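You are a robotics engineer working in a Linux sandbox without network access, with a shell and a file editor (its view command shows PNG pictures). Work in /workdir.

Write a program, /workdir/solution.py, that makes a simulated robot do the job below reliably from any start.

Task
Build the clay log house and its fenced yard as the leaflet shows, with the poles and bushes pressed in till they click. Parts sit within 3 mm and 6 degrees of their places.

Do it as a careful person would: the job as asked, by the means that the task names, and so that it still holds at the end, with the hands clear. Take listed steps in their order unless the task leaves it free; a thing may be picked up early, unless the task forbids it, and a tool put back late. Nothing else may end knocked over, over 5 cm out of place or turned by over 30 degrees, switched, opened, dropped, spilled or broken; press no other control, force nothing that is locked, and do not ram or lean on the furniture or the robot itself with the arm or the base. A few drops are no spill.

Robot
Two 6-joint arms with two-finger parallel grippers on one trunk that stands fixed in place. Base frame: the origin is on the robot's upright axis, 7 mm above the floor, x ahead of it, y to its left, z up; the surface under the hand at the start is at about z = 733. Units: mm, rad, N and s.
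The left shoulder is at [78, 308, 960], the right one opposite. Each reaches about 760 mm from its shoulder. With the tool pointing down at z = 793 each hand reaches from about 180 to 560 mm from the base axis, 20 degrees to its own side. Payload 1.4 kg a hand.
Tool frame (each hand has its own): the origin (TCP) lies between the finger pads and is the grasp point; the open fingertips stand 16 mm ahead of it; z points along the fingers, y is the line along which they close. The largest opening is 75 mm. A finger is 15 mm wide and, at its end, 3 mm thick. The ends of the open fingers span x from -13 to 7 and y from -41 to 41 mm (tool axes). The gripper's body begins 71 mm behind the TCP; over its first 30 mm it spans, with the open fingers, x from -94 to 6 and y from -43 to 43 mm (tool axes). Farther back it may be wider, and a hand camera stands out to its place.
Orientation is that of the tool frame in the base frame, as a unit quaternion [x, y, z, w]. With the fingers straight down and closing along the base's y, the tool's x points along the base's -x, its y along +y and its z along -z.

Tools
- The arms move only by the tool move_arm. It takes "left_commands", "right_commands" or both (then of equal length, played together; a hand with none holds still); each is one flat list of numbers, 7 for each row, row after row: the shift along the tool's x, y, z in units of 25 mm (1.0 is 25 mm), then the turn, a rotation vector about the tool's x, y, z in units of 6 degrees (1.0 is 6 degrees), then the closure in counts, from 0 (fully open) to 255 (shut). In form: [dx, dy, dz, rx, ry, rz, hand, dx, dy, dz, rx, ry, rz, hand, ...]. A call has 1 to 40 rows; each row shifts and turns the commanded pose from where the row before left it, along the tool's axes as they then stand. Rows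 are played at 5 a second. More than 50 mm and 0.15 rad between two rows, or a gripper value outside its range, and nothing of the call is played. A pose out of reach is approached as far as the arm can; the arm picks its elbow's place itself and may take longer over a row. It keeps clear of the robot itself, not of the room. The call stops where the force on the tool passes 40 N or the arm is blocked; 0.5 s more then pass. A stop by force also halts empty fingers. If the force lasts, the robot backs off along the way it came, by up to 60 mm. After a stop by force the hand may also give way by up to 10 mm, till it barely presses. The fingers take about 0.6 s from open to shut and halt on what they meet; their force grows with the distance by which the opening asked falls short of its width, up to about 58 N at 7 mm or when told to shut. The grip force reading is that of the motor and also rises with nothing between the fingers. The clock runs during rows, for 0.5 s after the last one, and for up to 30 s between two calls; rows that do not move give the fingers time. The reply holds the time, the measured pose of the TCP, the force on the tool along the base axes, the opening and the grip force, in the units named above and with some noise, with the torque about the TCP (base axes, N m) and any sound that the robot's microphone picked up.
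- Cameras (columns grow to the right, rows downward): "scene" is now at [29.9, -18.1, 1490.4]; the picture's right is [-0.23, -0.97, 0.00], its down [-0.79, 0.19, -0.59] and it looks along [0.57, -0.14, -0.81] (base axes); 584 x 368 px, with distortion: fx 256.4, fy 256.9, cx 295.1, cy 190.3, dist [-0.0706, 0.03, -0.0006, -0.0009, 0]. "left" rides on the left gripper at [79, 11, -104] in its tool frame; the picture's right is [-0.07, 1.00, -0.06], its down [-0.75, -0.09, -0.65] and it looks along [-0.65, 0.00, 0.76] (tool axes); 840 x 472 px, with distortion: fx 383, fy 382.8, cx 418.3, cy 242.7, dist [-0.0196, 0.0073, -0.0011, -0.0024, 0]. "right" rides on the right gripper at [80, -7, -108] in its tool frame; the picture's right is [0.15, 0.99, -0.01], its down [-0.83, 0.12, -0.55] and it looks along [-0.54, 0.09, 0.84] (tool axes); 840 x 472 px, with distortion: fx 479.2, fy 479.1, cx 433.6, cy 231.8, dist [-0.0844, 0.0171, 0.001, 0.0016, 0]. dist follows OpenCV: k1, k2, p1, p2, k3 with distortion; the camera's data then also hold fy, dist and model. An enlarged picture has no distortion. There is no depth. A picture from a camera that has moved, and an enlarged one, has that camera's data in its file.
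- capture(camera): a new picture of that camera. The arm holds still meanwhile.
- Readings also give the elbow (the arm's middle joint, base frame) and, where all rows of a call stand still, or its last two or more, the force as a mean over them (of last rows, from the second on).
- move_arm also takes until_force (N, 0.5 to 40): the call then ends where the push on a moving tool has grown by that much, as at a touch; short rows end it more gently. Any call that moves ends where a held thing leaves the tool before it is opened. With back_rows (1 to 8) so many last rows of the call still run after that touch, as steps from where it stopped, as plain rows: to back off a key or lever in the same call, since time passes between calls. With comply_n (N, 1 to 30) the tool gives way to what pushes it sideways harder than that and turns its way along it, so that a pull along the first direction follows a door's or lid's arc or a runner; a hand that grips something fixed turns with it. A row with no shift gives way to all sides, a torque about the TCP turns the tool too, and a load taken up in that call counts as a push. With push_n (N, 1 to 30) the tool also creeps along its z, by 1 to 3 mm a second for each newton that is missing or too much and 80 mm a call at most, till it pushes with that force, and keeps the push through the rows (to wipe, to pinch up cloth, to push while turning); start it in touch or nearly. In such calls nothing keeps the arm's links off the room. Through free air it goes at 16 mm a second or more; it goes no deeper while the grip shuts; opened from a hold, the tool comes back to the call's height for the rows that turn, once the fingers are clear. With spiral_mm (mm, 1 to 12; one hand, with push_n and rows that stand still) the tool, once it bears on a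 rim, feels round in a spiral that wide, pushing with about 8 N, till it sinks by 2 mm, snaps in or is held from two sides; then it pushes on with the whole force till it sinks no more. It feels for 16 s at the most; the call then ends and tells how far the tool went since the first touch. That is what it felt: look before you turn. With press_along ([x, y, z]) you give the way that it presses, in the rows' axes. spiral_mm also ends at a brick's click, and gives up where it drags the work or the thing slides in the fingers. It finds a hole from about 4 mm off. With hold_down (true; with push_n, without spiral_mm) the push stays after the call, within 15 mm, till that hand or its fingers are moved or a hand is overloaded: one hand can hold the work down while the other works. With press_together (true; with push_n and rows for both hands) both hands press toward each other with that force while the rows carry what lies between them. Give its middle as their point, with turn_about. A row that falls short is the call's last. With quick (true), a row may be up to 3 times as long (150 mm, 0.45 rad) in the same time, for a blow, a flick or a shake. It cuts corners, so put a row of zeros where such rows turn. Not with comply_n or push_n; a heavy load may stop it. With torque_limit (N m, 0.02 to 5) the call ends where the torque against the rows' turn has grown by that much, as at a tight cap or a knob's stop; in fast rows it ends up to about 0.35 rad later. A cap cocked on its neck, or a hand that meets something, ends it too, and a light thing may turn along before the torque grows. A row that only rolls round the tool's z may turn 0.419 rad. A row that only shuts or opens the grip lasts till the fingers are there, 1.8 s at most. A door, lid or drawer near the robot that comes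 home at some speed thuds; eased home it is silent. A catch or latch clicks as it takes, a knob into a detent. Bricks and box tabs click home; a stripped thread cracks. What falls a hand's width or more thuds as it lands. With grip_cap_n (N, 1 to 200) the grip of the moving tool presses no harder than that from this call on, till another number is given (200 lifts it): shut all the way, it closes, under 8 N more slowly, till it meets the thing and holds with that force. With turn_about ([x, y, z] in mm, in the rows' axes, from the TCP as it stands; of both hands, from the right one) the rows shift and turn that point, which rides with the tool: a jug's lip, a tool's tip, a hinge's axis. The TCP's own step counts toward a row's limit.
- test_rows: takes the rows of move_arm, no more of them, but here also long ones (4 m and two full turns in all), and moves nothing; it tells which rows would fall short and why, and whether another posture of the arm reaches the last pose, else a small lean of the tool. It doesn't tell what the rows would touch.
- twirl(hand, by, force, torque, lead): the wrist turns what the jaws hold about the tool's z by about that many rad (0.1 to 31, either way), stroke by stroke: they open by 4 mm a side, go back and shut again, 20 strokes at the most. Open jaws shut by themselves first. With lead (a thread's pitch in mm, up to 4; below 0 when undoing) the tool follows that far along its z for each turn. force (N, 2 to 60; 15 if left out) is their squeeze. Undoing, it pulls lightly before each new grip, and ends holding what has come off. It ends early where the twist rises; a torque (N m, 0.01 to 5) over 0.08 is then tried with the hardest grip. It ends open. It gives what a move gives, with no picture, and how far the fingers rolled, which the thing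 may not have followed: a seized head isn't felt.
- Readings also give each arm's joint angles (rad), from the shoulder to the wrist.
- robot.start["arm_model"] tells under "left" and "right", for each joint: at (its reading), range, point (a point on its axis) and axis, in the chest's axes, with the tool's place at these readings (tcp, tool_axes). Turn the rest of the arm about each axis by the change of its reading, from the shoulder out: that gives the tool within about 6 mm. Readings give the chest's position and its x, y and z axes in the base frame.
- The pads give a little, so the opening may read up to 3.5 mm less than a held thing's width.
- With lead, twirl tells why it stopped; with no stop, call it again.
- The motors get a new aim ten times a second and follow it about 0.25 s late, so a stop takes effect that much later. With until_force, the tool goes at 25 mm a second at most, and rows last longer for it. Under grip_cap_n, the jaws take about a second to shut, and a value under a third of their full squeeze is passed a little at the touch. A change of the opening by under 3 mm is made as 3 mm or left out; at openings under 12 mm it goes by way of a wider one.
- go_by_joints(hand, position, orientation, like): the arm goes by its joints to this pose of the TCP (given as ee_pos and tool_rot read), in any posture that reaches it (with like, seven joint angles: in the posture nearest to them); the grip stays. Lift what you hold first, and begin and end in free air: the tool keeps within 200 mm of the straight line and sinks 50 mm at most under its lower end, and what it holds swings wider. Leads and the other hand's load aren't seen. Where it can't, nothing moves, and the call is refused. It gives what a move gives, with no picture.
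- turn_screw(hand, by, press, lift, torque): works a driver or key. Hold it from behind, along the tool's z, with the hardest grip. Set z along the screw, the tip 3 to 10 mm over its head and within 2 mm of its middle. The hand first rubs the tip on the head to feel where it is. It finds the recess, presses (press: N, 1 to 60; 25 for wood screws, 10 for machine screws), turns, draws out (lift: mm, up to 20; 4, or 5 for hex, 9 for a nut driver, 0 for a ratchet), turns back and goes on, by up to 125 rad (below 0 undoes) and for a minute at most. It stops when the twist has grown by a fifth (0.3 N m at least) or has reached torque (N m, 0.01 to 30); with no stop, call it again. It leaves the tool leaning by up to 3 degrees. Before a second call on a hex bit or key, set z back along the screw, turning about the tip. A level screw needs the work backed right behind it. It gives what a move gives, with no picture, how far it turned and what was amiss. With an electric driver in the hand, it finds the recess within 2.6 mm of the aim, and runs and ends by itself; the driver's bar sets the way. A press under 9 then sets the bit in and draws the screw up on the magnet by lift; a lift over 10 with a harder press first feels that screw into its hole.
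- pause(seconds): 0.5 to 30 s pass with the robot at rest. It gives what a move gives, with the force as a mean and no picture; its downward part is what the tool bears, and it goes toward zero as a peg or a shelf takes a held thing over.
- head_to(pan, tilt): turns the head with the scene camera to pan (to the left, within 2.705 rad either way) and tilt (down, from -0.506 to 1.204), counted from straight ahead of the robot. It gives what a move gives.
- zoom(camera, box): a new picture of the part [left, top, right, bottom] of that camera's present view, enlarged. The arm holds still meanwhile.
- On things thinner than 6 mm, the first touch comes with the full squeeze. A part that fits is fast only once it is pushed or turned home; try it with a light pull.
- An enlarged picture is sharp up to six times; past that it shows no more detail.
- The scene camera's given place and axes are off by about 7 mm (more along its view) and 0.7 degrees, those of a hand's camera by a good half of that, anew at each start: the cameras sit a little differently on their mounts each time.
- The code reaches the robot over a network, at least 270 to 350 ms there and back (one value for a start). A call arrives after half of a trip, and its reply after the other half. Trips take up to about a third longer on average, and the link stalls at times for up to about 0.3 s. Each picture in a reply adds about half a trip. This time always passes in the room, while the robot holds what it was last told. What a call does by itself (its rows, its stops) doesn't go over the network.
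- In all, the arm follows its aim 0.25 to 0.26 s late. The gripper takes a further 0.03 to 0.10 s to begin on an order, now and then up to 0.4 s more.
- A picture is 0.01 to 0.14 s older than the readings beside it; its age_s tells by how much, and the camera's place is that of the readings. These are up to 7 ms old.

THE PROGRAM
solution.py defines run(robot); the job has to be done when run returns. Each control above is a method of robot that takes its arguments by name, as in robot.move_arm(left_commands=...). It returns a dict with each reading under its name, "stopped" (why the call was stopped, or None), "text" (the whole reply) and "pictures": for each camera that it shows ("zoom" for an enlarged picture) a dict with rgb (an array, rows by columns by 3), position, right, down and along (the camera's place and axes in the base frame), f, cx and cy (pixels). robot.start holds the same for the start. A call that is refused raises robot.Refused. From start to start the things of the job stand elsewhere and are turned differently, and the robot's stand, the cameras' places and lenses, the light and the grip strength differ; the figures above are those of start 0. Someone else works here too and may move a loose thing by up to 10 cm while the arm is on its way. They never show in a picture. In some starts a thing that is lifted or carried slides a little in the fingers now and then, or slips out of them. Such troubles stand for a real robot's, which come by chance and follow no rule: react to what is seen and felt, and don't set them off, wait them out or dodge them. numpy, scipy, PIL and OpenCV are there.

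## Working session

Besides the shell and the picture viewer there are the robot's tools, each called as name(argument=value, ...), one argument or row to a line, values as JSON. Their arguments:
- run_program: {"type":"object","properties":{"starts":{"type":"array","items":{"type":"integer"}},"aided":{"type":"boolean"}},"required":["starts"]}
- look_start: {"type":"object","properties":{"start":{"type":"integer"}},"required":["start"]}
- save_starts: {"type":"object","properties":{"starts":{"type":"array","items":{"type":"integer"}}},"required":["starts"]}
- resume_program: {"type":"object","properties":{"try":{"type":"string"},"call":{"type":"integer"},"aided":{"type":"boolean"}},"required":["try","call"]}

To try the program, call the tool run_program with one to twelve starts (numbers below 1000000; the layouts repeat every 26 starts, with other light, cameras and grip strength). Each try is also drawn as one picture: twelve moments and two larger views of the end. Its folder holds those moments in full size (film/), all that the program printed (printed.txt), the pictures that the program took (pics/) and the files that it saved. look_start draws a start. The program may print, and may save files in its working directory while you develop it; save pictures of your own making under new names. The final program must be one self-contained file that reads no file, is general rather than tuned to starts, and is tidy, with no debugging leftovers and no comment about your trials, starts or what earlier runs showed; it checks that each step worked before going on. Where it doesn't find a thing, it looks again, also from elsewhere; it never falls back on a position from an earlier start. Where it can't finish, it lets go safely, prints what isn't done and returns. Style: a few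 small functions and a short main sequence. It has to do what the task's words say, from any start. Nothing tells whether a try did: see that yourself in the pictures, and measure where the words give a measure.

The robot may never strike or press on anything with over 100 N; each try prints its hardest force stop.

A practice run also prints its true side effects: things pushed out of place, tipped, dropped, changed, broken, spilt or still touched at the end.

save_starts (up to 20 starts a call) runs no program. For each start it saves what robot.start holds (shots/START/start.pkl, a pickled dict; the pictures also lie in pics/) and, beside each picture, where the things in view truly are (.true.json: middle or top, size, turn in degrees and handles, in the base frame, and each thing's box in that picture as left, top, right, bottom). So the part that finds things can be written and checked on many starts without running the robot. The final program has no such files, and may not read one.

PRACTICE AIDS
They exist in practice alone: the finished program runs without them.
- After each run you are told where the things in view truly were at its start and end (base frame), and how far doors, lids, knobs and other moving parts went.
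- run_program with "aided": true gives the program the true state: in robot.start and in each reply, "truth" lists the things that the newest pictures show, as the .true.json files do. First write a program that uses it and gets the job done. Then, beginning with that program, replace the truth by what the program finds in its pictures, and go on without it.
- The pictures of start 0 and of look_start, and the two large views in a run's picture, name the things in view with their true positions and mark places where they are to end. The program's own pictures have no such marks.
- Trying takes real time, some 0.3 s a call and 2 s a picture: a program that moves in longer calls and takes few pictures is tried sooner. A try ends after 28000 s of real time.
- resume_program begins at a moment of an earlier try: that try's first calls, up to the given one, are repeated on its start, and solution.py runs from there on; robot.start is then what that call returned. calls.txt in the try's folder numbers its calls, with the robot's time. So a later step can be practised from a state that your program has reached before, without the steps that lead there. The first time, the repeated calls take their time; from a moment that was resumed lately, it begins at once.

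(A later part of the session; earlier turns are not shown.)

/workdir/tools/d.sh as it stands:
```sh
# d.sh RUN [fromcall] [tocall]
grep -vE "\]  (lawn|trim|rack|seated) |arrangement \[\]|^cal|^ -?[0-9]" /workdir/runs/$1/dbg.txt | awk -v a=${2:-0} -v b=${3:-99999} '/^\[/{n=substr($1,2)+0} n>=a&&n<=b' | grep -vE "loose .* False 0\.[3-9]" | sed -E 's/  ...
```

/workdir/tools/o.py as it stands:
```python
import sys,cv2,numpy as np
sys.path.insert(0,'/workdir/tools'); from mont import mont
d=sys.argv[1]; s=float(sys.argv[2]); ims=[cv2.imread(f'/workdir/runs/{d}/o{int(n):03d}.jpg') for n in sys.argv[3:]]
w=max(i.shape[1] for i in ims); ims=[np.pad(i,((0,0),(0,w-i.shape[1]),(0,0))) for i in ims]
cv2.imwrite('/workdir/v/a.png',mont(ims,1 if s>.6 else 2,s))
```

run_program(
  starts=[27,28,31,35,39,43],
  aided=true,
)

```text
start 27: the program ran to its end; ended at 1394 s after 947 calls; force stops 0; side effects: none; picture: runs/039_start27/film.png
truly, at the start (base frame, mm): log house lawn middle [525.0, 14.0, 778.0], turned -92.0 degrees; lower side wall middle [490.0, 248.0, 762.0], turned -84.0 degrees; lower side wall middle [477.0, 384.0, 762.0], turned -84.0 degrees; doorway wall middle [420.0, 369.0, 762.0], turned 95.0 degrees; plain end wall middle [433.0, 243.0, 762.0], turned 96.0 degrees; window wall middle [375.0, 237.0, 757.0], turned -84.0 degrees; window wall middle [362.0, 372.0, 757.0], turned 96.0 degrees; log gable middle [535.0, 390.0, 776.0], turned 96.0 degrees; log gable middle [548.0, 254.0, 776.0], turned 96.0 degrees; plank door middle [540.0, -409.0, 761.0], turned 95.0 degrees; ridge beam middle [459.0, -409.0, 757.0], turned -118.0 degrees; roof half middle [575.0, -225.0, 783.0], turned 86.0 degrees; roof half middle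 [635.0, -370.0, 777.0], turned 157.0 degrees; long fence middle [522.0, -217.0, 764.0], turned 95.0 degrees; long fence middle [532.0, -321.0, 764.0], turned 95.0 degrees; short fence middle [467.0, -205.0, 764.0], turned 95.0 degrees
truly, at the end (base frame, mm): log house lawn middle [368.0, -23.0, 778.0], turned -86.0 degrees; lower side wall middle [402.0, 22.0, 775.0], turned 4.0 degrees; lower side wall middle [408.0, -63.0, 775.0], turned 4.0 degrees; doorway wall middle [373.0, -23.0, 775.0], turned 94.0 degrees; plain end wall middle [438.0, -18.0, 775.0], turned -86.0 degrees; window wall middle [409.0, -63.0, 806.0], turned 4.0 degrees; window wall middle [403.0, 22.0, 806.0], turned -176.0 degrees; log gable middle [373.0, -23.0, 824.0], turned 94.0 degrees; log gable middle [438.0, -18.0, 824.0], turned 94.0 degrees; plank door middle [372.0, -23.0, 766.0], turned -86.0 degrees; ridge beam middle [405.0, -20.0, 854.0], turned -176.0 degrees; roof half middle [430.0, -19.0, 845.0], turned 94.0 degrees; roof half middle [379.0, -22.0, 845.0], turned -86.0 degrees; long fence middle [361.0, -106.0, 769.0], turned 4.0 degrees; long fence middle [350.0, 58.0, 769.0], turned 4.0 degrees; short fence middle [285.0, -72.0, 769.0], turned -86.0 degrees
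the roof half has not stayed in its place; looking again
the roof half has not stayed in its place; looking again
real s 2151 cpu 246

start 28: the program ran to its end; ended at 1628 s after 1100 calls; force stops 0; side effects: none; picture: runs/039_start28/film.png
truly, at the start (base frame, mm): log house lawn middle [560.0, -7.0, 774.0], turned -8.0 degrees; lower side wall middle [486.0, 395.0, 758.0], turned 93.0 degrees; lower side wall middle [602.0, 401.0, 758.0], turned -87.0 degrees; doorway wall middle [551.0, 262.0, 758.0], turned 93.0 degrees; plain end wall middle [544.0, 398.0, 758.0], turned 93.0 degrees; window wall middle [493.0, 259.0, 753.0], turned -87.0 degrees; window wall middle [609.0, 265.0, 753.0], turned 93.0 degrees; log gable middle [660.0, 404.0, 772.0], turned 93.0 degrees; log gable middle [667.0, 268.0, 772.0], turned 93.0 degrees; plank door middle [478.0, -384.0, 757.0], turned 73.0 degrees; ridge beam middle [353.0, -251.0, 748.0], turned 145.0 degrees; roof half middle [616.0, -205.0, 773.0], turned 86.0 degrees; roof half middle [534.0, -363.0, 780.0], turned 64.0 degrees; long fence middle [535.0, -200.0, 760.0], turned 73.0 degrees; long fence middle [504.0, -300.0, 760.0], turned 73.0 degrees; short fence middle [488.0, -167.0, 760.0], turned 73.0 degrees
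truly, at the end (base frame, mm): log house lawn middle [374.0, -34.0, 774.0], turned -21.0 degrees; lower side wall middle [427.0, -14.0, 771.0], turned -111.0 degrees; lower side wall middle [349.0, 17.0, 771.0], turned 68.0 degrees; doorway wall middle [376.0, -29.0, 771.0], turned -21.0 degrees; plain end wall middle [400.0, 32.0, 771.0], turned 159.0 degrees; window wall middle [349.0, 16.0, 802.0], turned 68.0 degrees; window wall middle [428.0, -14.0, 802.0], turned 69.0 degrees; log gable middle [377.0, -30.0, 821.0], turned 159.0 degrees; log gable middle [400.0, 32.0, 821.0], turned 158.0 degrees; ridge beam middle [306.0, -274.0, 740.0], turned -120.0 degrees; roof half middle [331.0, -492.0, 767.0], turned -30.0 degrees; roof half middle [301.0, -582.0, 767.0], turned -31.0 degrees; long fence middle [294.0, -15.0, 765.0], turned 69.0 degrees; long fence middle [447.0, -75.0, 765.0], turned 69.0 degrees; short fence middle [382.0, -130.0, 765.0], turned -22.0 degrees; short fence middle [303.0, -99.0, 765.0], turned 159.0 degrees
stopped in row 3 (right hand): the held thing left the tool; the commanded pose is now the measured one; looking again
the bush has slid too far in the fingers; looking again
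the fingers miss the beam; looking again
the fingers miss the beam; looking again
the fingers miss the beam; looking again
the fingers miss the beam; looking again
the fingers miss the beam; looking again
the fingers miss the beam; looking again
the fingers miss the beam; looking again
Not built: beam, roof half, roof half
real s 2221 cpu 297

start 31: the program ran to its end; ended at 1347 s after 896 calls; force stops 0; side effects: none; picture: runs/039_start31/film.png
truly, at the start (base frame, mm): log house lawn middle [516.0, -64.0, 773.0], turned 178.0 degrees; lower side wall middle [387.0, 367.0, 752.0], turned 89.0 degrees; lower side wall middle [554.0, 180.0, 757.0], turned -87.0 degrees; doorway wall middle [496.0, 177.0, 757.0], turned -87.0 degrees; plain end wall middle [488.0, 313.0, 757.0], turned -87.0 degrees; window wall middle [546.0, 316.0, 752.0], turned 93.0 degrees; window wall middle [438.0, 173.0, 752.0], turned -87.0 degrees; log gable middle [604.0, 320.0, 770.0], turned 93.0 degrees; log gable middle [612.0, 184.0, 770.0], turned 93.0 degrees; plank door middle [538.0, -440.0, 756.0], turned 90.0 degrees; ridge beam middle [484.0, -410.0, 751.0], turned 90.0 degrees; roof half middle [610.0, -257.0, 778.0], turned 85.0 degrees; roof half middle [585.0, -405.0, 778.0], turned 87.0 degrees; long fence middle [537.0, -247.0, 759.0], turned 90.0 degrees; long fence middle [537.0, -352.0, 759.0], turned 90.0 degrees; short fence middle [482.0, -230.0, 759.0], turned 90.0 degrees
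truly, at the end (base frame, mm): log house lawn middle [360.0, -25.0, 773.0], turned 177.0 degrees; lower side wall middle [316.0, -60.0, 770.0], turned -93.0 degrees; doorway wall middle [359.0, -29.0, 770.0], turned -3.0 degrees; plain end wall middle [356.0, -95.0, 770.0], turned -3.0 degrees; window wall middle [401.0, -65.0, 801.0], turned 87.0 degrees; window wall middle [316.0, -60.0, 801.0], turned -93.0 degrees; log gable middle [359.0, -30.0, 819.0], turned 177.0 degrees; roof half middle [356.0, -88.0, 840.0], turned -3.0 degrees; roof half middle [359.0, -38.0, 840.0], turned 177.0 degrees; long fence middle [279.0, -8.0, 764.0], turned -93.0 degrees; long fence middle [442.0, -17.0, 764.0], turned -93.0 degrees; short fence middle [407.0, 59.0, 764.0], turned 177.0 degrees; short fence middle [322.0, 63.0, 764.0], turned 178.0 degrees; corner pole middle [274.0, -105.0, 778.0], turned 120.0 degrees; corner pole middle [438.0, -113.0, 778.0], turned 132.0 degrees; rose bush middle [405.0, 21.0, 759.0], turned -64.0 degrees
the roof half is not where it was; looking again
real s 2062 cpu 225

start 35: the program ran to its end; ended at 1464 s after 1009 calls; force stops 0; side effects: none; picture: runs/039_start35/film.png
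truly, at the start (base frame, mm): log house lawn middle [496.0, -29.0, 786.0], turned -110.0 degrees; lower side wall middle [516.0, 382.0, 770.0], turned 72.0 degrees; lower side wall middle [551.0, 116.0, 765.0], turned -27.0 degrees; doorway wall middle [567.0, 351.0, 770.0], turned -107.0 degrees; plain end wall middle [530.0, 235.0, 770.0], turned 72.0 degrees; window wall middle [626.0, 347.0, 765.0], turned 72.0 degrees; window wall middle [585.0, 217.0, 765.0], turned 72.0 degrees; log gable middle [682.0, 329.0, 783.0], turned 72.0 degrees; log gable middle [640.0, 199.0, 783.0], turned 72.0 degrees; plank door middle [401.0, -400.0, 769.0], turned 65.0 degrees; ridge beam middle [215.0, -134.0, 752.0], turned 124.0 degrees; roof half middle [536.0, -259.0, 791.0], turned 81.0 degrees; roof half middle [466.0, -387.0, 791.0], turned 63.0 degrees; long fence middle [481.0, -224.0, 772.0], turned 65.0 degrees; long fence middle [438.0, -320.0, 772.0], turned 65.0 degrees; short fence middle [439.0, -187.0, 772.0], turned 65.0 degrees
truly, at the end (base frame, mm): log house lawn middle [351.0, -4.0, 786.0], turned -111.0 degrees; lower side wall middle [371.0, -56.0, 783.0], turned -21.0 degrees; lower side wall middle [402.0, 22.0, 783.0], turned -21.0 degrees; doorway wall middle [356.0, -5.0, 783.0], turned 69.0 degrees; plain end wall middle [417.0, -30.0, 783.0], turned -111.0 degrees; window wall middle [403.0, 22.0, 814.0], turned -21.0 degrees; window wall middle [372.0, -57.0, 814.0], turned 159.0 degrees; log gable middle [418.0, -30.0, 832.0], turned -111.0 degrees; log gable middle [356.0, -5.0, 832.0], turned 69.0 degrees; plank door middle [356.0, -6.0, 774.0], turned -112.0 degrees; ridge beam middle [215.0, -134.0, 752.0], turned 124.0 degrees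; roof half middle [540.0, -261.0, 791.0], turned 84.0 degrees; roof half middle [470.0, -392.0, 791.0], turned 66.0 degrees; long fence middle [370.0, 77.0, 777.0], turned -21.0 degrees; long fence middle [310.0, -76.0, 777.0], turned -21.0 degrees; short fence middle [256.0, -13.0, 777.0], turned 69.0 degrees
the beam is not where it was; looking again
the beam is not where it was; looking again
the fingers miss the beam; looking again
the fingers miss the beam; looking again
the fingers miss the beam; looking again
the fingers miss the beam; looking again
the fingers miss the beam; looking again
Not built: beam, roof half, roof half
real s 2171 cpu 274

start 39: the program ran to its end; ended at 1243 s after 840 calls; force stops 0; side effects: none; picture: runs/039_start39/film.png
truly, at the start (base frame, mm): log house lawn middle [543.0, -115.0, 779.0], turned -130.0 degrees; lower side wall middle [651.0, 220.0, 763.0], turned 60.0 degrees; lower side wall middle [581.0, 103.0, 763.0], turned 59.0 degrees; doorway wall middle [531.0, 133.0, 763.0], turned -121.0 degrees; plain end wall middle [602.0, 250.0, 763.0], turned -121.0 degrees; window wall middle [552.0, 280.0, 758.0], turned -121.0 degrees; window wall middle [482.0, 163.0, 758.0], turned 59.0 degrees; log gable middle [701.0, 190.0, 777.0], turned 59.0 degrees; log gable middle [631.0, 73.0, 777.0], turned 59.0 degrees; plank door middle [422.0, -511.0, 762.0], turned 77.0 degrees; ridge beam middle [332.0, -319.0, 758.0], turned 78.0 degrees; roof half middle [546.0, -348.0, 785.0], turned 74.0 degrees; roof half middle [527.0, -485.0, 778.0], turned 176.0 degrees; long fence middle [467.0, -323.0, 765.0], turned 77.0 degrees; long fence middle [443.0, -425.0, 765.0], turned 77.0 degrees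; short fence middle [419.0, -294.0, 765.0], turned 77.0 degrees
truly, at the end (base frame, mm): log house lawn middle [337.0, -6.0, 779.0], turned -129.0 degrees; lower side wall middle [339.0, -63.0, 776.0], turned -39.0 degrees; lower side wall middle [393.0, 2.0, 776.0], turned -39.0 degrees; doorway wall middle [340.0, -10.0, 776.0], turned 50.0 degrees; plain end wall middle [392.0, -51.0, 776.0], turned 51.0 degrees; window wall middle [339.0, -63.0, 807.0], turned 141.0 degrees; window wall middle [393.0, 1.0, 807.0], turned 140.0 degrees; log gable middle [392.0, -52.0, 825.0], turned -130.0 degrees; log gable middle [340.0, -10.0, 825.0], turned -130.0 degrees; plank door middle [341.0, -9.0, 767.0], turned -130.0 degrees; roof half middle [346.0, -14.0, 846.0], turned -130.0 degrees; roof half middle [386.0, -47.0, 846.0], turned 50.0 degrees; long fence middle [276.0, -62.0, 770.0], turned 141.0 degrees; long fence middle [379.0, 65.0, 770.0], turned 141.0 degrees; short fence middle [298.0, 81.0, 770.0], turned -129.0 degrees; short fence middle [243.0, 15.0, 770.0], turned 51.0 degrees
real s 1834 cpu 137

start 43: the program ran to its end; ended at 1318 s after 920 calls; force stops 0; side effects: none; picture: runs/039_start43/film.png
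truly, at the start (base frame, mm): log house lawn middle [519.0, 15.0, 780.0], turned -84.0 degrees; lower side wall middle [440.0, -249.0, 764.0], turned 97.0 degrees; lower side wall middle [456.0, -384.0, 764.0], turned 97.0 degrees; doorway wall middle [513.0, -378.0, 764.0], turned -83.0 degrees; plain end wall middle [498.0, -243.0, 764.0], turned -83.0 degrees; window wall middle [555.0, -236.0, 760.0], turned 97.0 degrees; window wall middle [571.0, -371.0, 760.0], turned 97.0 degrees; log gable middle [613.0, -229.0, 778.0], turned 97.0 degrees; log gable middle [629.0, -364.0, 778.0], turned 97.0 degrees; plank door middle [539.0, 192.0, 763.0], turned 78.0 degrees; ridge beam middle [435.0, 280.0, 759.0], turned -85.0 degrees; roof half middle [629.0, 366.0, 786.0], turned 69.0 degrees; roof half middle [603.0, 217.0, 786.0], turned 74.0 degrees; long fence middle [579.0, 381.0, 766.0], turned 78.0 degrees; long fence middle [557.0, 279.0, 766.0], turned 78.0 degrees; short fence middle [530.0, 409.0, 766.0], turned 78.0 degrees
truly, at the end (base frame, mm): log house lawn middle [364.0, 28.0, 780.0], turned -86.0 degrees; lower side wall middle [404.0, -11.0, 777.0], turned 3.0 degrees; lower side wall middle [399.0, 73.0, 777.0], turned -176.0 degrees; doorway wall middle [369.0, 29.0, 777.0], turned 93.0 degrees; window wall middle [405.0, -11.0, 808.0], turned 4.0 degrees; log gable middle [368.0, 28.0, 827.0], turned 94.0 degrees; log gable middle [435.0, 33.0, 827.0], turned -86.0 degrees; plank door middle [368.0, 29.0, 768.0], turned -86.0 degrees; ridge beam middle [401.0, 30.0, 856.0], turned 4.0 degrees; roof half middle [375.0, 29.0, 847.0], turned -86.0 degrees; roof half middle [427.0, 32.0, 847.0], turned 94.0 degrees; long fence middle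 [346.0, 109.0, 771.0], turned 4.0 degrees; long fence middle [357.0, -54.0, 771.0], turned -176.0 degrees; short fence middle [275.0, 66.0, 771.0], turned -86.0 degrees; short fence middle [281.0, -20.0, 771.0], turned 94.0 degrees; corner pole middle [453.0, -48.0, 785.0], turned -39.0 degrees
the bush has slid too far in the fingers; looking again
real s 1969 cpu 166
```

```bash
cd /workdir; for r in 039_start28 039_start35; do W=170 bash tools/d.sh $r | grep -v "^ckpt" | awk '/===== beam/{p=1} p' | head -34; echo; done; W=170 bash tools/d.sh 039_start28 | grep -A4 "aside beam"; grep -h -B1 "fetched beam" runs/03[5-9]*/dbg.txt | grep gripped | awk '{printf "%s ", $NF}'
```

```text
[854] ===== beam
[861] located #61 beam 0.4 [3.9 -0.7 -8.7 -0.4 1.7 -1.5] 0.34 0.36 0.36 0.48 true[-524.4 167.2 -4.2] yaw -34 tilt 75/1
[869] gripped [-0.5 -0.5 3.9 -0.6 0.1 0 ] 0.0
[869] TROUBLE Lost('the fingers miss the beam') grasp < take < fetch < place_part | 
[878] sought #62 beam 0.53 [437.4 261.8 741.8 -8.2 6.5 -87.2] true[526.5 -155.8 -38.8] yaw -33 tilt 75/9
[893] surveyed; missing [] wall [568 -7.3]
[897] located #63 beam 0.57 [-8.4 -1.6 0.9 0.1 1.1 1.4] 0.55 0.59 0.59 0.58 true[531.5 -167.5 -29.5] yaw -34 tilt 75/9
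[905] gripped [-0.8 1.4 5.9 0.3 -0 0.1] 0.0
[905] TROUBLE Lost('the fingers miss the beam') grasp < take < fetch < place_part | 
[914] sought #64 beam 0.53 [437.9 262.9 741.8 2 0.1 94.9] true[-520.8 180.6 2.5] yaw -35 tilt 75/2
[929] surveyed; missing [] wall [568 -7.3]
[933] located #65 beam 0.6 [-1.5 0.5 0.2 -0 0.2 -0.4] 0.60 0.60 0.12 0.57 true[-520.5 176.5 0.9] yaw -35 tilt 75/2
[941] gripped [-0.6 -0.6 5.7 0.4 0.2 -0.2] 0.0
[941] TROUBLE Lost('the fingers miss the beam') grasp < take < fetch < place_part | 
[950] sought #66 beam 0.53 [437.4 262.1 742 -1.6 -0.1 -87.8] true[528 -154.7 -17.5] yaw -32 tilt 75/1
[965] surveyed; missing [] wall [568 -7.3]
[969] located #67 beam 0.56 [-8.6 -0.2 -0 -0 0.2 0.4] 0.56 0.58 0.54 0.58 true[535.5 -158.7 -15.2] yaw -33 tilt 75/1
[977] gripped [0.2 0.7 6.4 0.6 0 -0.2] 0.0
[977] TROUBLE Lost('the fingers miss the beam') grasp < take < fetch < place_part | 
[986] sought #68 beam 0.51 [437.9 262.7 740.2 5.5 7.8 92 ] true[-528.3 153.3 -38.3] yaw -33 tilt 75/9
[1001] surveyed; missing [] wall [568 -7.3]
[1005] located #69 beam 0.54 [7.9 0.8 1.1 -0 -1 1 ] 0.54 0.56 0.42 0.59 true[-533.9 162.1 -29.9] yaw -33 tilt 75/8
[1014] gripped [-1 0.7 9.6 0.2 0.4 0.2] 0.0
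[1014] TROUBLE Lost('the fingers miss the beam') grasp < take < fetch < place_part | 
[1023] sought #70 beam 0.47 [438.4 272.1 738.5 9.7 9.4 93.7] true[-532.8 171.5 -32.9] yaw -34 tilt 75/12
[1038] surveyed; missing [] wall [568 -7.3]
[1044] located #71 beam 0.58 [-1 6.5 4.6 0.1 0 -0.2] 0.54 0.56 0.61 0.59 true[-532.4 162.9 -37.9] yaw -34 tilt 75/12
[1054] gripped [1.6 1.6 5.6 -0.2 -0.5 0.2] 0.0
[1054] TROUBLE Lost('the fingers miss the beam') grasp < take < fetch < place_part | 
[1064] sought #72 beam 0.53 [438.8 263.9 739 -7.4 6.4 -86.8] true[527.6 -161.8 -31.1] yaw -33 tilt 75/9
[1079] surveyed; missing [] wall [568 -7.3]
[1083] located #73 beam 0.52 [0.1 -0.3 0.3 0 -0.3 -0.5] 0.52 0.50 0.51 0.52 true[528.7 -157.1 -34.5] yaw -33 tilt 75/9
[1094] gripped [1.7 0.4 12.3 0.9 -0.4 -0.3] 0.0
[1094] TROUBLE Lost('the fingers miss the beam') grasp < take < fetch < place_part | 

[778] ===== beam
[785] located #56 beam 0.27 [3.4 4.5 0.2 -0.2 -0.4 0.5] 0.27 0.04 0.27 0.13 true[-2.5 -4.7 -0.3] yaw -0 tilt 0/2
[785] TROUBLE Lost('the beam is not where it was') examine < fetch < place_part | 
[790] sought #57 beam 0 [216.1 -130.7 744.9 -1.2 -1.8 123.8] true[0.9 -0.2 -0.1] yaw 0 tilt 0/2
[792] sought #58 beam 0 [216.1 -130.7 744.9 -1.2 -1.8 123.8] true[0.9 -0.2 -0.1] yaw 0 tilt 0/2
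[807] surveyed; missing [] wall [558 -13.9]
[813] located #59 beam 0.32 [-2.4 -10.3 -6.8 -0 -1.2 0.9] 0.30 0.37 0.36 0.23 true[168.9 140.5 -6.9] yaw -35 tilt 0/0
[813] TROUBLE Lost('the beam is not where it was') examine < fetch < place_part | 
[818] sought #60 beam 0.28 [286.3 -338.2 752.5 0.4 0.4 69.1] true[169.5 140.3 -8.7] yaw -35 tilt 0/1
[833] surveyed; missing [] wall [558 -13.9]
[837] located #61 beam 0.48 [0.9 11.3 -0.9 -0 -0.1 -0.1] 0.12 0.51 0.12 0.10 true[168.2 129.4 -8 ] yaw -35 tilt 0/1
[848] gripped [0.9 0.4 4.6 0 -0 0 ] 0.0
[848] TROUBLE Lost('the fingers miss the beam') grasp < take < fetch < place_part | 
[857] sought #62 beam 0.29 [275.3 -333.1 751.6 0.5 -0 69 ] true[168.4 128.4 -8.5] yaw -35 tilt 0/0
[872] surveyed; missing [] wall [558 -13.9]
[878] located #63 beam 0.36 [-4.6 -10.9 -0.3 0.1 -0.1 0 ] 0.35 0.35 0.38 0.24 true[173.1 139.3 -8.9] yaw -35 tilt 0/1
[886] gripped [0.7 -1.5 4.7 -0.9 0 -0.2] 0.0
[886] TROUBLE Lost('the fingers miss the beam') grasp < take < fetch < place_part | 
[897] sought #64 beam 0.32 [295.7 -290.1 744.6 0.1 -4.2 -112.1] true[-117.9 -133.9 11.3] yaw -34 tilt 0/4
[912] surveyed; missing [] wall [558 -13.9]
[918] located #65 beam 0.33 [0.2 -2.2 5.1 0.4 1.2 0.4] 0.35 0.35 0.33 0.34 true[-119.4 -130.7 4.7] yaw -35 tilt 0/4
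[926] gripped [7.7 6.7 5.8 3.2 -2.5 0.3] 0.0
[926] TROUBLE Lost('the fingers miss the beam') grasp < take < fetch < place_part | 
[935] sought #66 beam 0.35 [291.8 -288.6 753.4 0.3 -5.9 -112.6] true[-116.9 -131.2 6.6] yaw -33 tilt 0/5
[950] surveyed; missing [] wall [558 -13.9]
[956] located #67 beam 0.33 [1.5 12.1 -3.8 0.1 2.3 1.4] 0.31 0.36 0.32 0.15 true[-122.2 -140.4 5.7] yaw -35 tilt 0/4
[964] gripped [1.7 6.3 5.1 2.3 -1.2 0.4] 0.0
[964] TROUBLE Lost('the fingers miss the beam') grasp < take < fetch < place_part | 
[975] sought #68 beam 0.21 [308.7 -244.8 759.6 24.9 -7.4 86.6] true[97.7 89.2 -71.8] yaw 38 tilt 0/24
[977] sought #69 beam 0.19 [360.7 -351.8 752.6 -1.4 6.1 -112.3] true[-149.3 -217.5 -31.7] yaw -34 tilt 0/5
[992] surveyed; missing [] wall [558 -13.9]
[996] located #70 beam 0.32 [-3.2 0.4 -6.2 0.3 -0.6 0.6] 0.28 0.22 0.35 0.36 true[40.3 136.8 -6.4] yaw -36 tilt 0/1
[1004] gripped [1.1 -0 6.5 -0.2 0 -0.2] 0.0
[1004] TROUBLE Lost('the fingers miss the beam') grasp < take < fetch < place_part | 

[87] ===== aside beam
[93] located #2 beam 0.58 [2.3 2.2 -2.8 -1 4.9 0.3] 0.61 0.61 0.61 0.61 true[-0.9 -3.1 1.4] yaw -1 tilt 11/10
[102] gripped [-0 1.1 -1.8 0.1 -0.1 0.2] 8.4
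[112] ===== drag yard rack [0 -40] right short fence [0 -40.]
[120] located #3 short fence 0.64 [2.3 -0.7 -1.8 0.2 -0.4 0.3] 0.65 0.64 0.65 0.64 true[-79.4 0.5 1.5] yaw -0 tilt 0/0
8.3 8.4 8.4 8.3 8.4 8.4 8.5 8.6 8.5 8.3 8.1 9.0 8.5 8.6 8.5 8.4 8.4 8.3 
```

```bash
cd /workdir && python3 tools/o.py 039_start28 0.55 61 63; cp v/a.png /tmp/1.png; python3 tools/o.py 039_start35 0.55 56 57 61 65; python3 -c "
import cv2,numpy as np
a,b=cv2.imread('/tmp/1.png'),cv2.imread('/workdir/v/a.png'); c=np.vstack([a,b]); h=len(c)//2; cv2.imwrite('/workdir/v/a.png',np.hstack([c[:h],c[h:2*h]]))"; grep "loose beam" runs/039_start28/dbg.txt runs/039_start35/dbg.txt | cut -c6-; ls runs/039_start28/s*.jpg runs/039_start35/s*.jpg | tr '\n' ' '
```

```text
039_start28/dbg.txt:[64 70s]  loose beam False 0.59 [ 350.  -248.8  754.9]
039_start28/dbg.txt:[199 271s]  loose beam False 0.55 [ 296.5 -267.2  745.7]
039_start28/dbg.txt:[232 325s]  loose beam False 0.55 [ 296.4 -267.   746.1]
039_start28/dbg.txt:[554 787s]  loose beam False 0.57 [437.4 259.1 754.4]
039_start35/dbg.txt:[64 66s]  loose beam False 0.64 [ 213.1 -129.4  759.2]
039_start35/dbg.txt:[164 224s]  loose beam False 0.64 [ 213.1 -129.4  759.2]
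039_start35/dbg.txt:[807 1133s]  loose beam False 0.36 [ 279.8 -334.4  756.7]
039_start35/dbg.txt:[992 1419s]  loose beam False 0.35 [ 333.  -214.3  755.2]
runs/039_start28/s1001.jpg runs/039_start28/s1038.jpg runs/039_start28/s1079.jpg runs/039_start28/s199.jpg runs/039_start28/s232.jpg runs/039_start28/s554.jpg runs/039_start28/s64.jpg runs/039_start28/s893.jpg runs/039_start28/s929.jpg runs/039_start28/s965.jpg runs/039_start35/s164.jpg runs/039_start35/s64.jpg runs/039_start35/s807.jpg runs/039_start35/s833.jpg runs/039_start35/s872.jpg runs/039_start35/s912.jpg runs/039_start35/s950.jpg runs/039_start35/s992.jpg 
```

View /workdir/v/a.png

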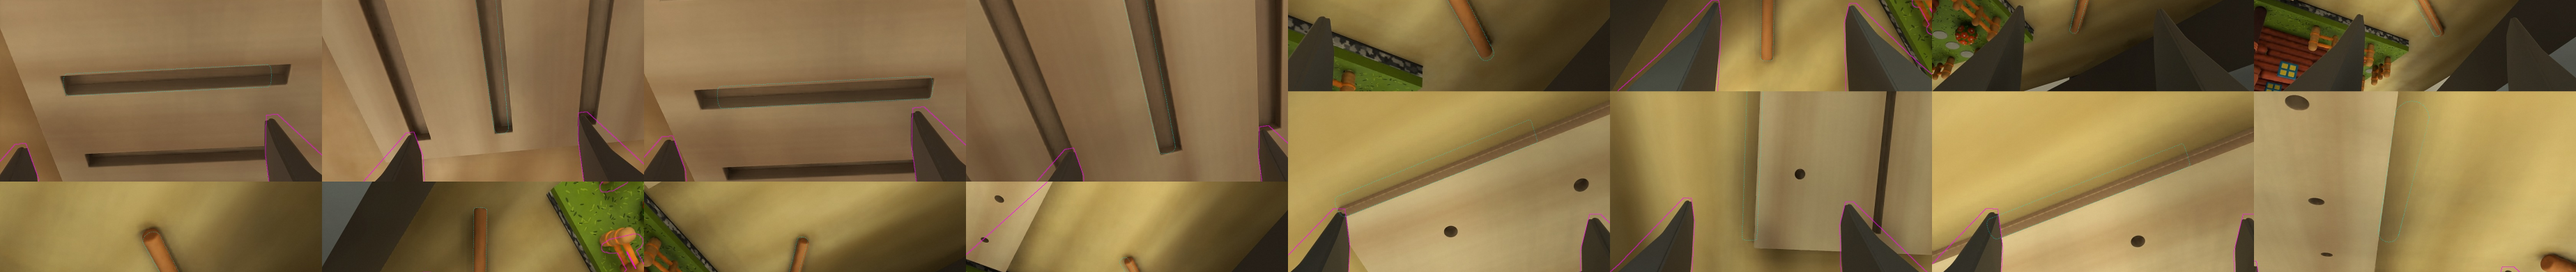

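```bash
cd /workdir && cat src/d_outlines.py; sed -n 1,15p src/c_views.py; grep -n "def colours" -B1 -A10 src/c_views.py
```

```text
# ---------------------------------------------------------------- finding shapes by their outlines
# Below the height called foot, along its own z, a shape is hidden in a slot or a hole.

WHOLE = -100


def outline(view, kind, pose, spacing, foot=WHOLE):
    """Points along a shape's outline in a picture, with their outward directions there and their stuff."""
    stuffs = np.array([k for k, pieces in enumerate(SHAPES[kind].values()) for _ in pieces])
    scale, points, normals, owners, hulls = view.scale(pose[:3, 3]), [], [], [], []
    for owner, corners in enumerate(pieces_of(kind, pose)):
        pixels = view.project(corners)
        order = cv2.convexHull(pixels.astype(np.float32), returnPoints=False).ravel()
        sides = pixels[np.roll(order, -1)] - pixels[order]
        run = np.cumsum([0, *norm(sides, axis=1)])
        share, side = np.modf(np.interp(np.arange(1e-3, run[-1], spacing * scale), run, range(len(run))))
        side, outward = side.astype(int), unit(sides[:, ::-1] * (1, -1))
        start, end = corners[order[side]], corners[np.roll(order, -1)[side]]
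        points.append(start + share[:, None] * (end - start))
        normals.append(outward[side])
        owners += [owner] * len(side)
        hulls.append((outward, (outward * pixels[order]).sum(1)))
    points, normals, owners = np.vstack(points), np.vstack(normals), np.array(owners)
    beside, free = view.project(points) + 0.8 * scale * normals, apply(inv(pose), points)[:, 2] > foot
    for owner, (outward, levels) in enumerate(hulls):
        free &= ((beside @ outward.T - levels).max(1) > 0.1 * scale) | (stuffs[owners] > stuffs[owner])
    return points[free], normals[free], stuffs[owners[free]]


@lru_cache(4)
def edge_field(view, shrink, pixel):
    """The direction of the edge at each pixel of the shrunken picture, as a vector at the doubled angle."""
    colours = blur(cv2.resize(view.colours, None, fx=shrink, fy=shrink, interpolation=cv2.INTER_AREA), 0.6)
    down, right = np.gradient(colours, pixel, axis=(0, 1))
    field = np.dstack([(right ** 2 - down ** 2).sum(2), 2 * (right * down).sum(2)])
    field /= (right ** 2 + down ** 2).sum(2, keepdims=True) + 0.018 ** 2
    return field.astype(np.float32)


def sweep(view, kind, poses, reach, pixel, foot=WHOLE):
    """Slides the outline from each pose by up to so many mm; gives for each the best score, with its pose."""
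    shrink = 1 / pixel / view.scale(poses[0][:3, 3])
    field, steps, found = edge_field(view, shrink, pixel).copy(), int(reach / pixel) + 1, []
    field[cv2.resize(view.cover, field.shape[1::-1]) > 0] = 0
    for pose in poses:
        points, normals, _ = outline(view, kind, pose, pixel, foot)
        pixels = (view.project(points) * shrink + (shrink - 1) / 2).round().astype(int)
        low, size = pixels.min(0), np.ptp(pixels, axis=0) + 1
        template = np.zeros((size[1], size[0], 2), np.float32)
        np.add.at(template, tuple((pixels - low).T[::-1]), np.c_[normals ** 2 @ (1, -1), 2 * normals.prod(1)])
        start = np.clip(low - steps, -size // 2, field.shape[1::-1])
        span = np.maximum(np.minimum(low + steps, field.shape[1::-1] - size // 2) - start, 2) + size
        window = cv2.warpAffine(field, np.c_[np.eye(2), -start], span.tolist(), flags=cv2.INTER_NEAREST)
        scores = cv2.matchTemplate(window, template, cv2.TM_CCORR) / len(points)
        sight = points.mean(0) - view.pose[:3, 3]
        ray = view.ray(view.project(points.mean(0)) + (start + summit(scores) - low) / shrink)
        found.append((scores.max(), shift(*ray * (sight[2] / ray[2] if ray[2] < -0.3 else norm(sight)) - sight) @ pose))
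    return found


def best_first(options):
    return sorted(options, key=lambda option: -option[0])


def search(view, kind, poses, reach, pixel=1.5, foot=WHOLE):
    return best_first(sweep(view, kind, poses, reach, pixel, foot))


def edges_near(view, kind, pose, foot, reach):
    """For each point of the visible outline, how far outside it the shape's colour ends, and how clearly."""
    scale = view.scale(pose[:3, 3])
    points, normals, stuffs = outline(view, kind, pose, 1.2, foot)
    pixels = view.project(points)
    free = sample(view.cover, pixels + normals * scale, 1) == 0
    points, normals, stuffs, pixels = points[free], normals[free], stuffs[free], pixels[free]
    if len(points) == 0:
        return points, normals, np.zeros(0), np.zeros(0)
    step = max(0.2, 0.5 / scale)
    count = int(reach / step) + 5
    offsets = step * np.arange(-count, count + 1)
    profiles = sample(view.colours, pixels[:, None] + scale * offsets[:, None] * normals[:, None])
    unlike = np.zeros(profiles.shape[:2])
    for stuff in set(stuffs):
        own = profiles[stuffs == stuff]
        inner = own[:, abs(offsets + 1.5).argmin()]
        tones = np.array_split(inner[inner[:, 0].argsort()], 3 if list(SHAPES[kind])[stuff] == 'roses' else 1)
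        unlike[stuffs == stuff] = np.min([norm(own - np.median(tone, 0), axis=2) for tone in tones if len(tone)], 0)
    rise = unlike[:, 5:-1] - unlike[:, 1:-5]
    before, top, after = rise[:, :-2], rise[:, 1:-1].clip(0), rise[:, 2:]
    clear = (top >= np.maximum(before, after)) * top / (top + 0.08) / (1 + (unlike[:, :-8] / 0.4) ** 2)
    best = np.arange(len(points)), (clear / (1 + (offsets[4:-4] / reach) ** 2)).argmax(1)
    return points, normals, offsets[4:-4][best[1]] + step * vertex(before[best], top[best], after[best]), clear[best]


def fit(views, kind, guess, spread, foot=WHOLE):
    """The pose that best suits the pictures and a guess with this spread, and how much of the outline shows."""
    pose, firmness = guess, np.diag(1.0 / np.square(spread))
    for reach in (4, 3, 2, 1.5):
        slopes, offsets, clear = [], [], []
        for view in views:
            points, normals, gaps, strengths = edges_near(view, kind, pose, foot, reach)
            own = apply(inv(pose), points)
            moves = [view.project(apply(pose @ twist(0.01 * axis), own)) - view.project(points) for axis in np.eye(6)]
            slopes.append((moves * normals).sum(2).T / 0.01 / view.scale(pose[:3, 3]))
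            offsets.append(gaps)
            clear.append(strengths)
        slopes, offsets, clear = np.vstack(slopes), np.concatenate(offsets), np.concatenate(clear)
        change, pull = np.zeros(6), firmness @ untwist(inv(pose) @ guess)
        for slack in reach * np.array([1, 0.5, 0.35, 0.35]):
            weighted = slopes.T * clear / (1 + ((offsets - slopes @ change) / slack) ** 2) ** 2 * 2
            change = np.linalg.solve(weighted @ slopes + firmness, weighted @ offsets + pull)
        pose = pose @ twist(change)
    return (clear * (abs(offsets - slopes @ change) < 1)).sum() / (len(clear) + 10), pose


def rose_hearts(view, middle, reach=28):
    """The pixels of the pale dots amid red that show within so many mm of a point, the clearest first."""
    scale, angles = view.scale(middle), np.radians(np.arange(0, 360, 30))
    pale = blur(np.log(view.rgb[..., 2] + 20.0), 0.6 * scale)
    dots = pale - blur(pale, 1.5 * scale)
    peaks = np.argwhere(((dots == cv2.dilate(dots, np.ones((9, 9)))) & (dots > 0.06))[1:-1, 1:-1])[:, ::-1] + 1
    found = []
    for column, row in peaks[norm(peaks - view.project(middle), axis=1) < reach * scale]:
        petals = (column, row) + 1.9 * scale * np.c_[np.cos(angles), np.sin(angles)]
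        redder = np.percentile(sample(view.colours, petals)[:, 0], 70) - view.colours[row, column, 0]
        darker = pale[row, column] - np.percentile(sample(pale, petals), 70)
        if redder > 0.35 and darker > 0.15:
            found.append((redder * darker, summit(dots[row - 1:row + 2, column - 1:column + 2]) + (column - 1, row - 1)))
    return np.array([pixel for _, pixel in best_first(found)]).reshape(-1, 2)


def bush_in(view, guess, spread):
    """How well a bush shows near a guess, and its pose by the pattern of its roses."""
    def pairing(ball):
        """For each rose the nearest heart, how far off that is, and how well the rose should show."""
        gaps = norm(view.project(apply(ball, ROSES))[:, None] - hearts, axis=2) / scale
        facing = unit(ROSES) @ unit(apply(inv(ball), view.pose[:3, 3]))
        return hearts[gaps.argmin(1)], gaps.min(1), (2.5 * facing - 0.75).clip(0, 1)

    def misfits(change):
        ball = rough @ twist(change)
        misses = (view.project(apply(ball, ROSES)) - nearest).T / scale * shown * (gaps < 0.8)
        return np.r_[misses.ravel() / 0.06, (ball[:3, 3] - middle) / spread]

    middle = (guess @ BALL_MIDDLE)[:3, 3]
    scale, hearts, options = view.scale(middle), rose_hearts(view, middle)[:9], [(0, guess)]
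    triples = [three for three in map(np.array, permutations(hearts, 3)) if np.ptp(three, axis=0).max() < 13 * scale]
    for three, corners in product(triples, ([0, 1, 3], [1, 2, 3], [2, 3, 4])):
        for turned, shifted in zip(*cv2.solveP3P(ROSES[corners], three, view.lens, None, cv2.SOLVEPNP_AP3P)[1:]):
            ball = view.pose @ twist(np.r_[shifted, np.degrees(turned)].ravel())
            if norm(ball[:3, 3] - middle) < 40:
                _, gaps, shown = pairing(ball)
                options.append((shown @ np.interp(gaps, (0, 1), (0.1, -0.05)), ball))
    score, rough = best_first(options)[0]
    if score < 0.2:
        return 0, guess
    nearest, gaps, shown = pairing(rough)
    pose = rough @ twist(least_squares(misfits, np.zeros(6), loss='soft_l1', f_scale=2).x)
    axis = np.cross(guess[:3, 2], pose[:3, 2])
    tilt = unit(axis) * np.degrees(np.arctan2(norm(axis), guess[:3, 2] @ pose[:3, 2]))
    return score, nudged(guess @ BALL_MIDDLE, np.r_[pose[:3, 3] - middle, tilt]) @ inv(BALL_MIDDLE)

# ---------------------------------------------------------------- pictures

class View:
    """A picture without distortion, with its lens matrix and its camera's pose."""

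    def __init__(self, rgb, lens, pose):
        self.rgb, self.lens, self.pose = rgb, lens, pose
        self.cover = self.grass = None  # what hides the thing sought; the lawn's colour in this picture's light

    @cached_property
    def colours(self):
        """Redness, blueness and, with less weight, brightness; shade changes them little."""
        return np.log(blur(self.rgb, 0.6) + 12) @ np.float32([[1, -1, 0], [0, -0.7, 0.7], [0.15, 0.2, 0.05]]).T

11-    @cached_property
12:    def colours(self):
13-        """Redness, blueness and, with less weight, brightness; shade changes them little."""
14-        return np.log(blur(self.rgb, 0.6) + 12) @ np.float32([[1, -1, 0], [0, -0.7, 0.7], [0.15, 0.2, 0.05]]).T
15-
16-    def mask(self, pieces):
17-        image = np.zeros(self.rgb.shape[:2], np.uint8)
18-        for piece in pieces:
19-            if apply(inv(self.pose), piece)[:, 2].min() > 5:
20-                cv2.fillConvexPoly(image, cv2.convexHull(self.project(piece).round().astype(np.int32)), 1)
21-        return image
22-
```

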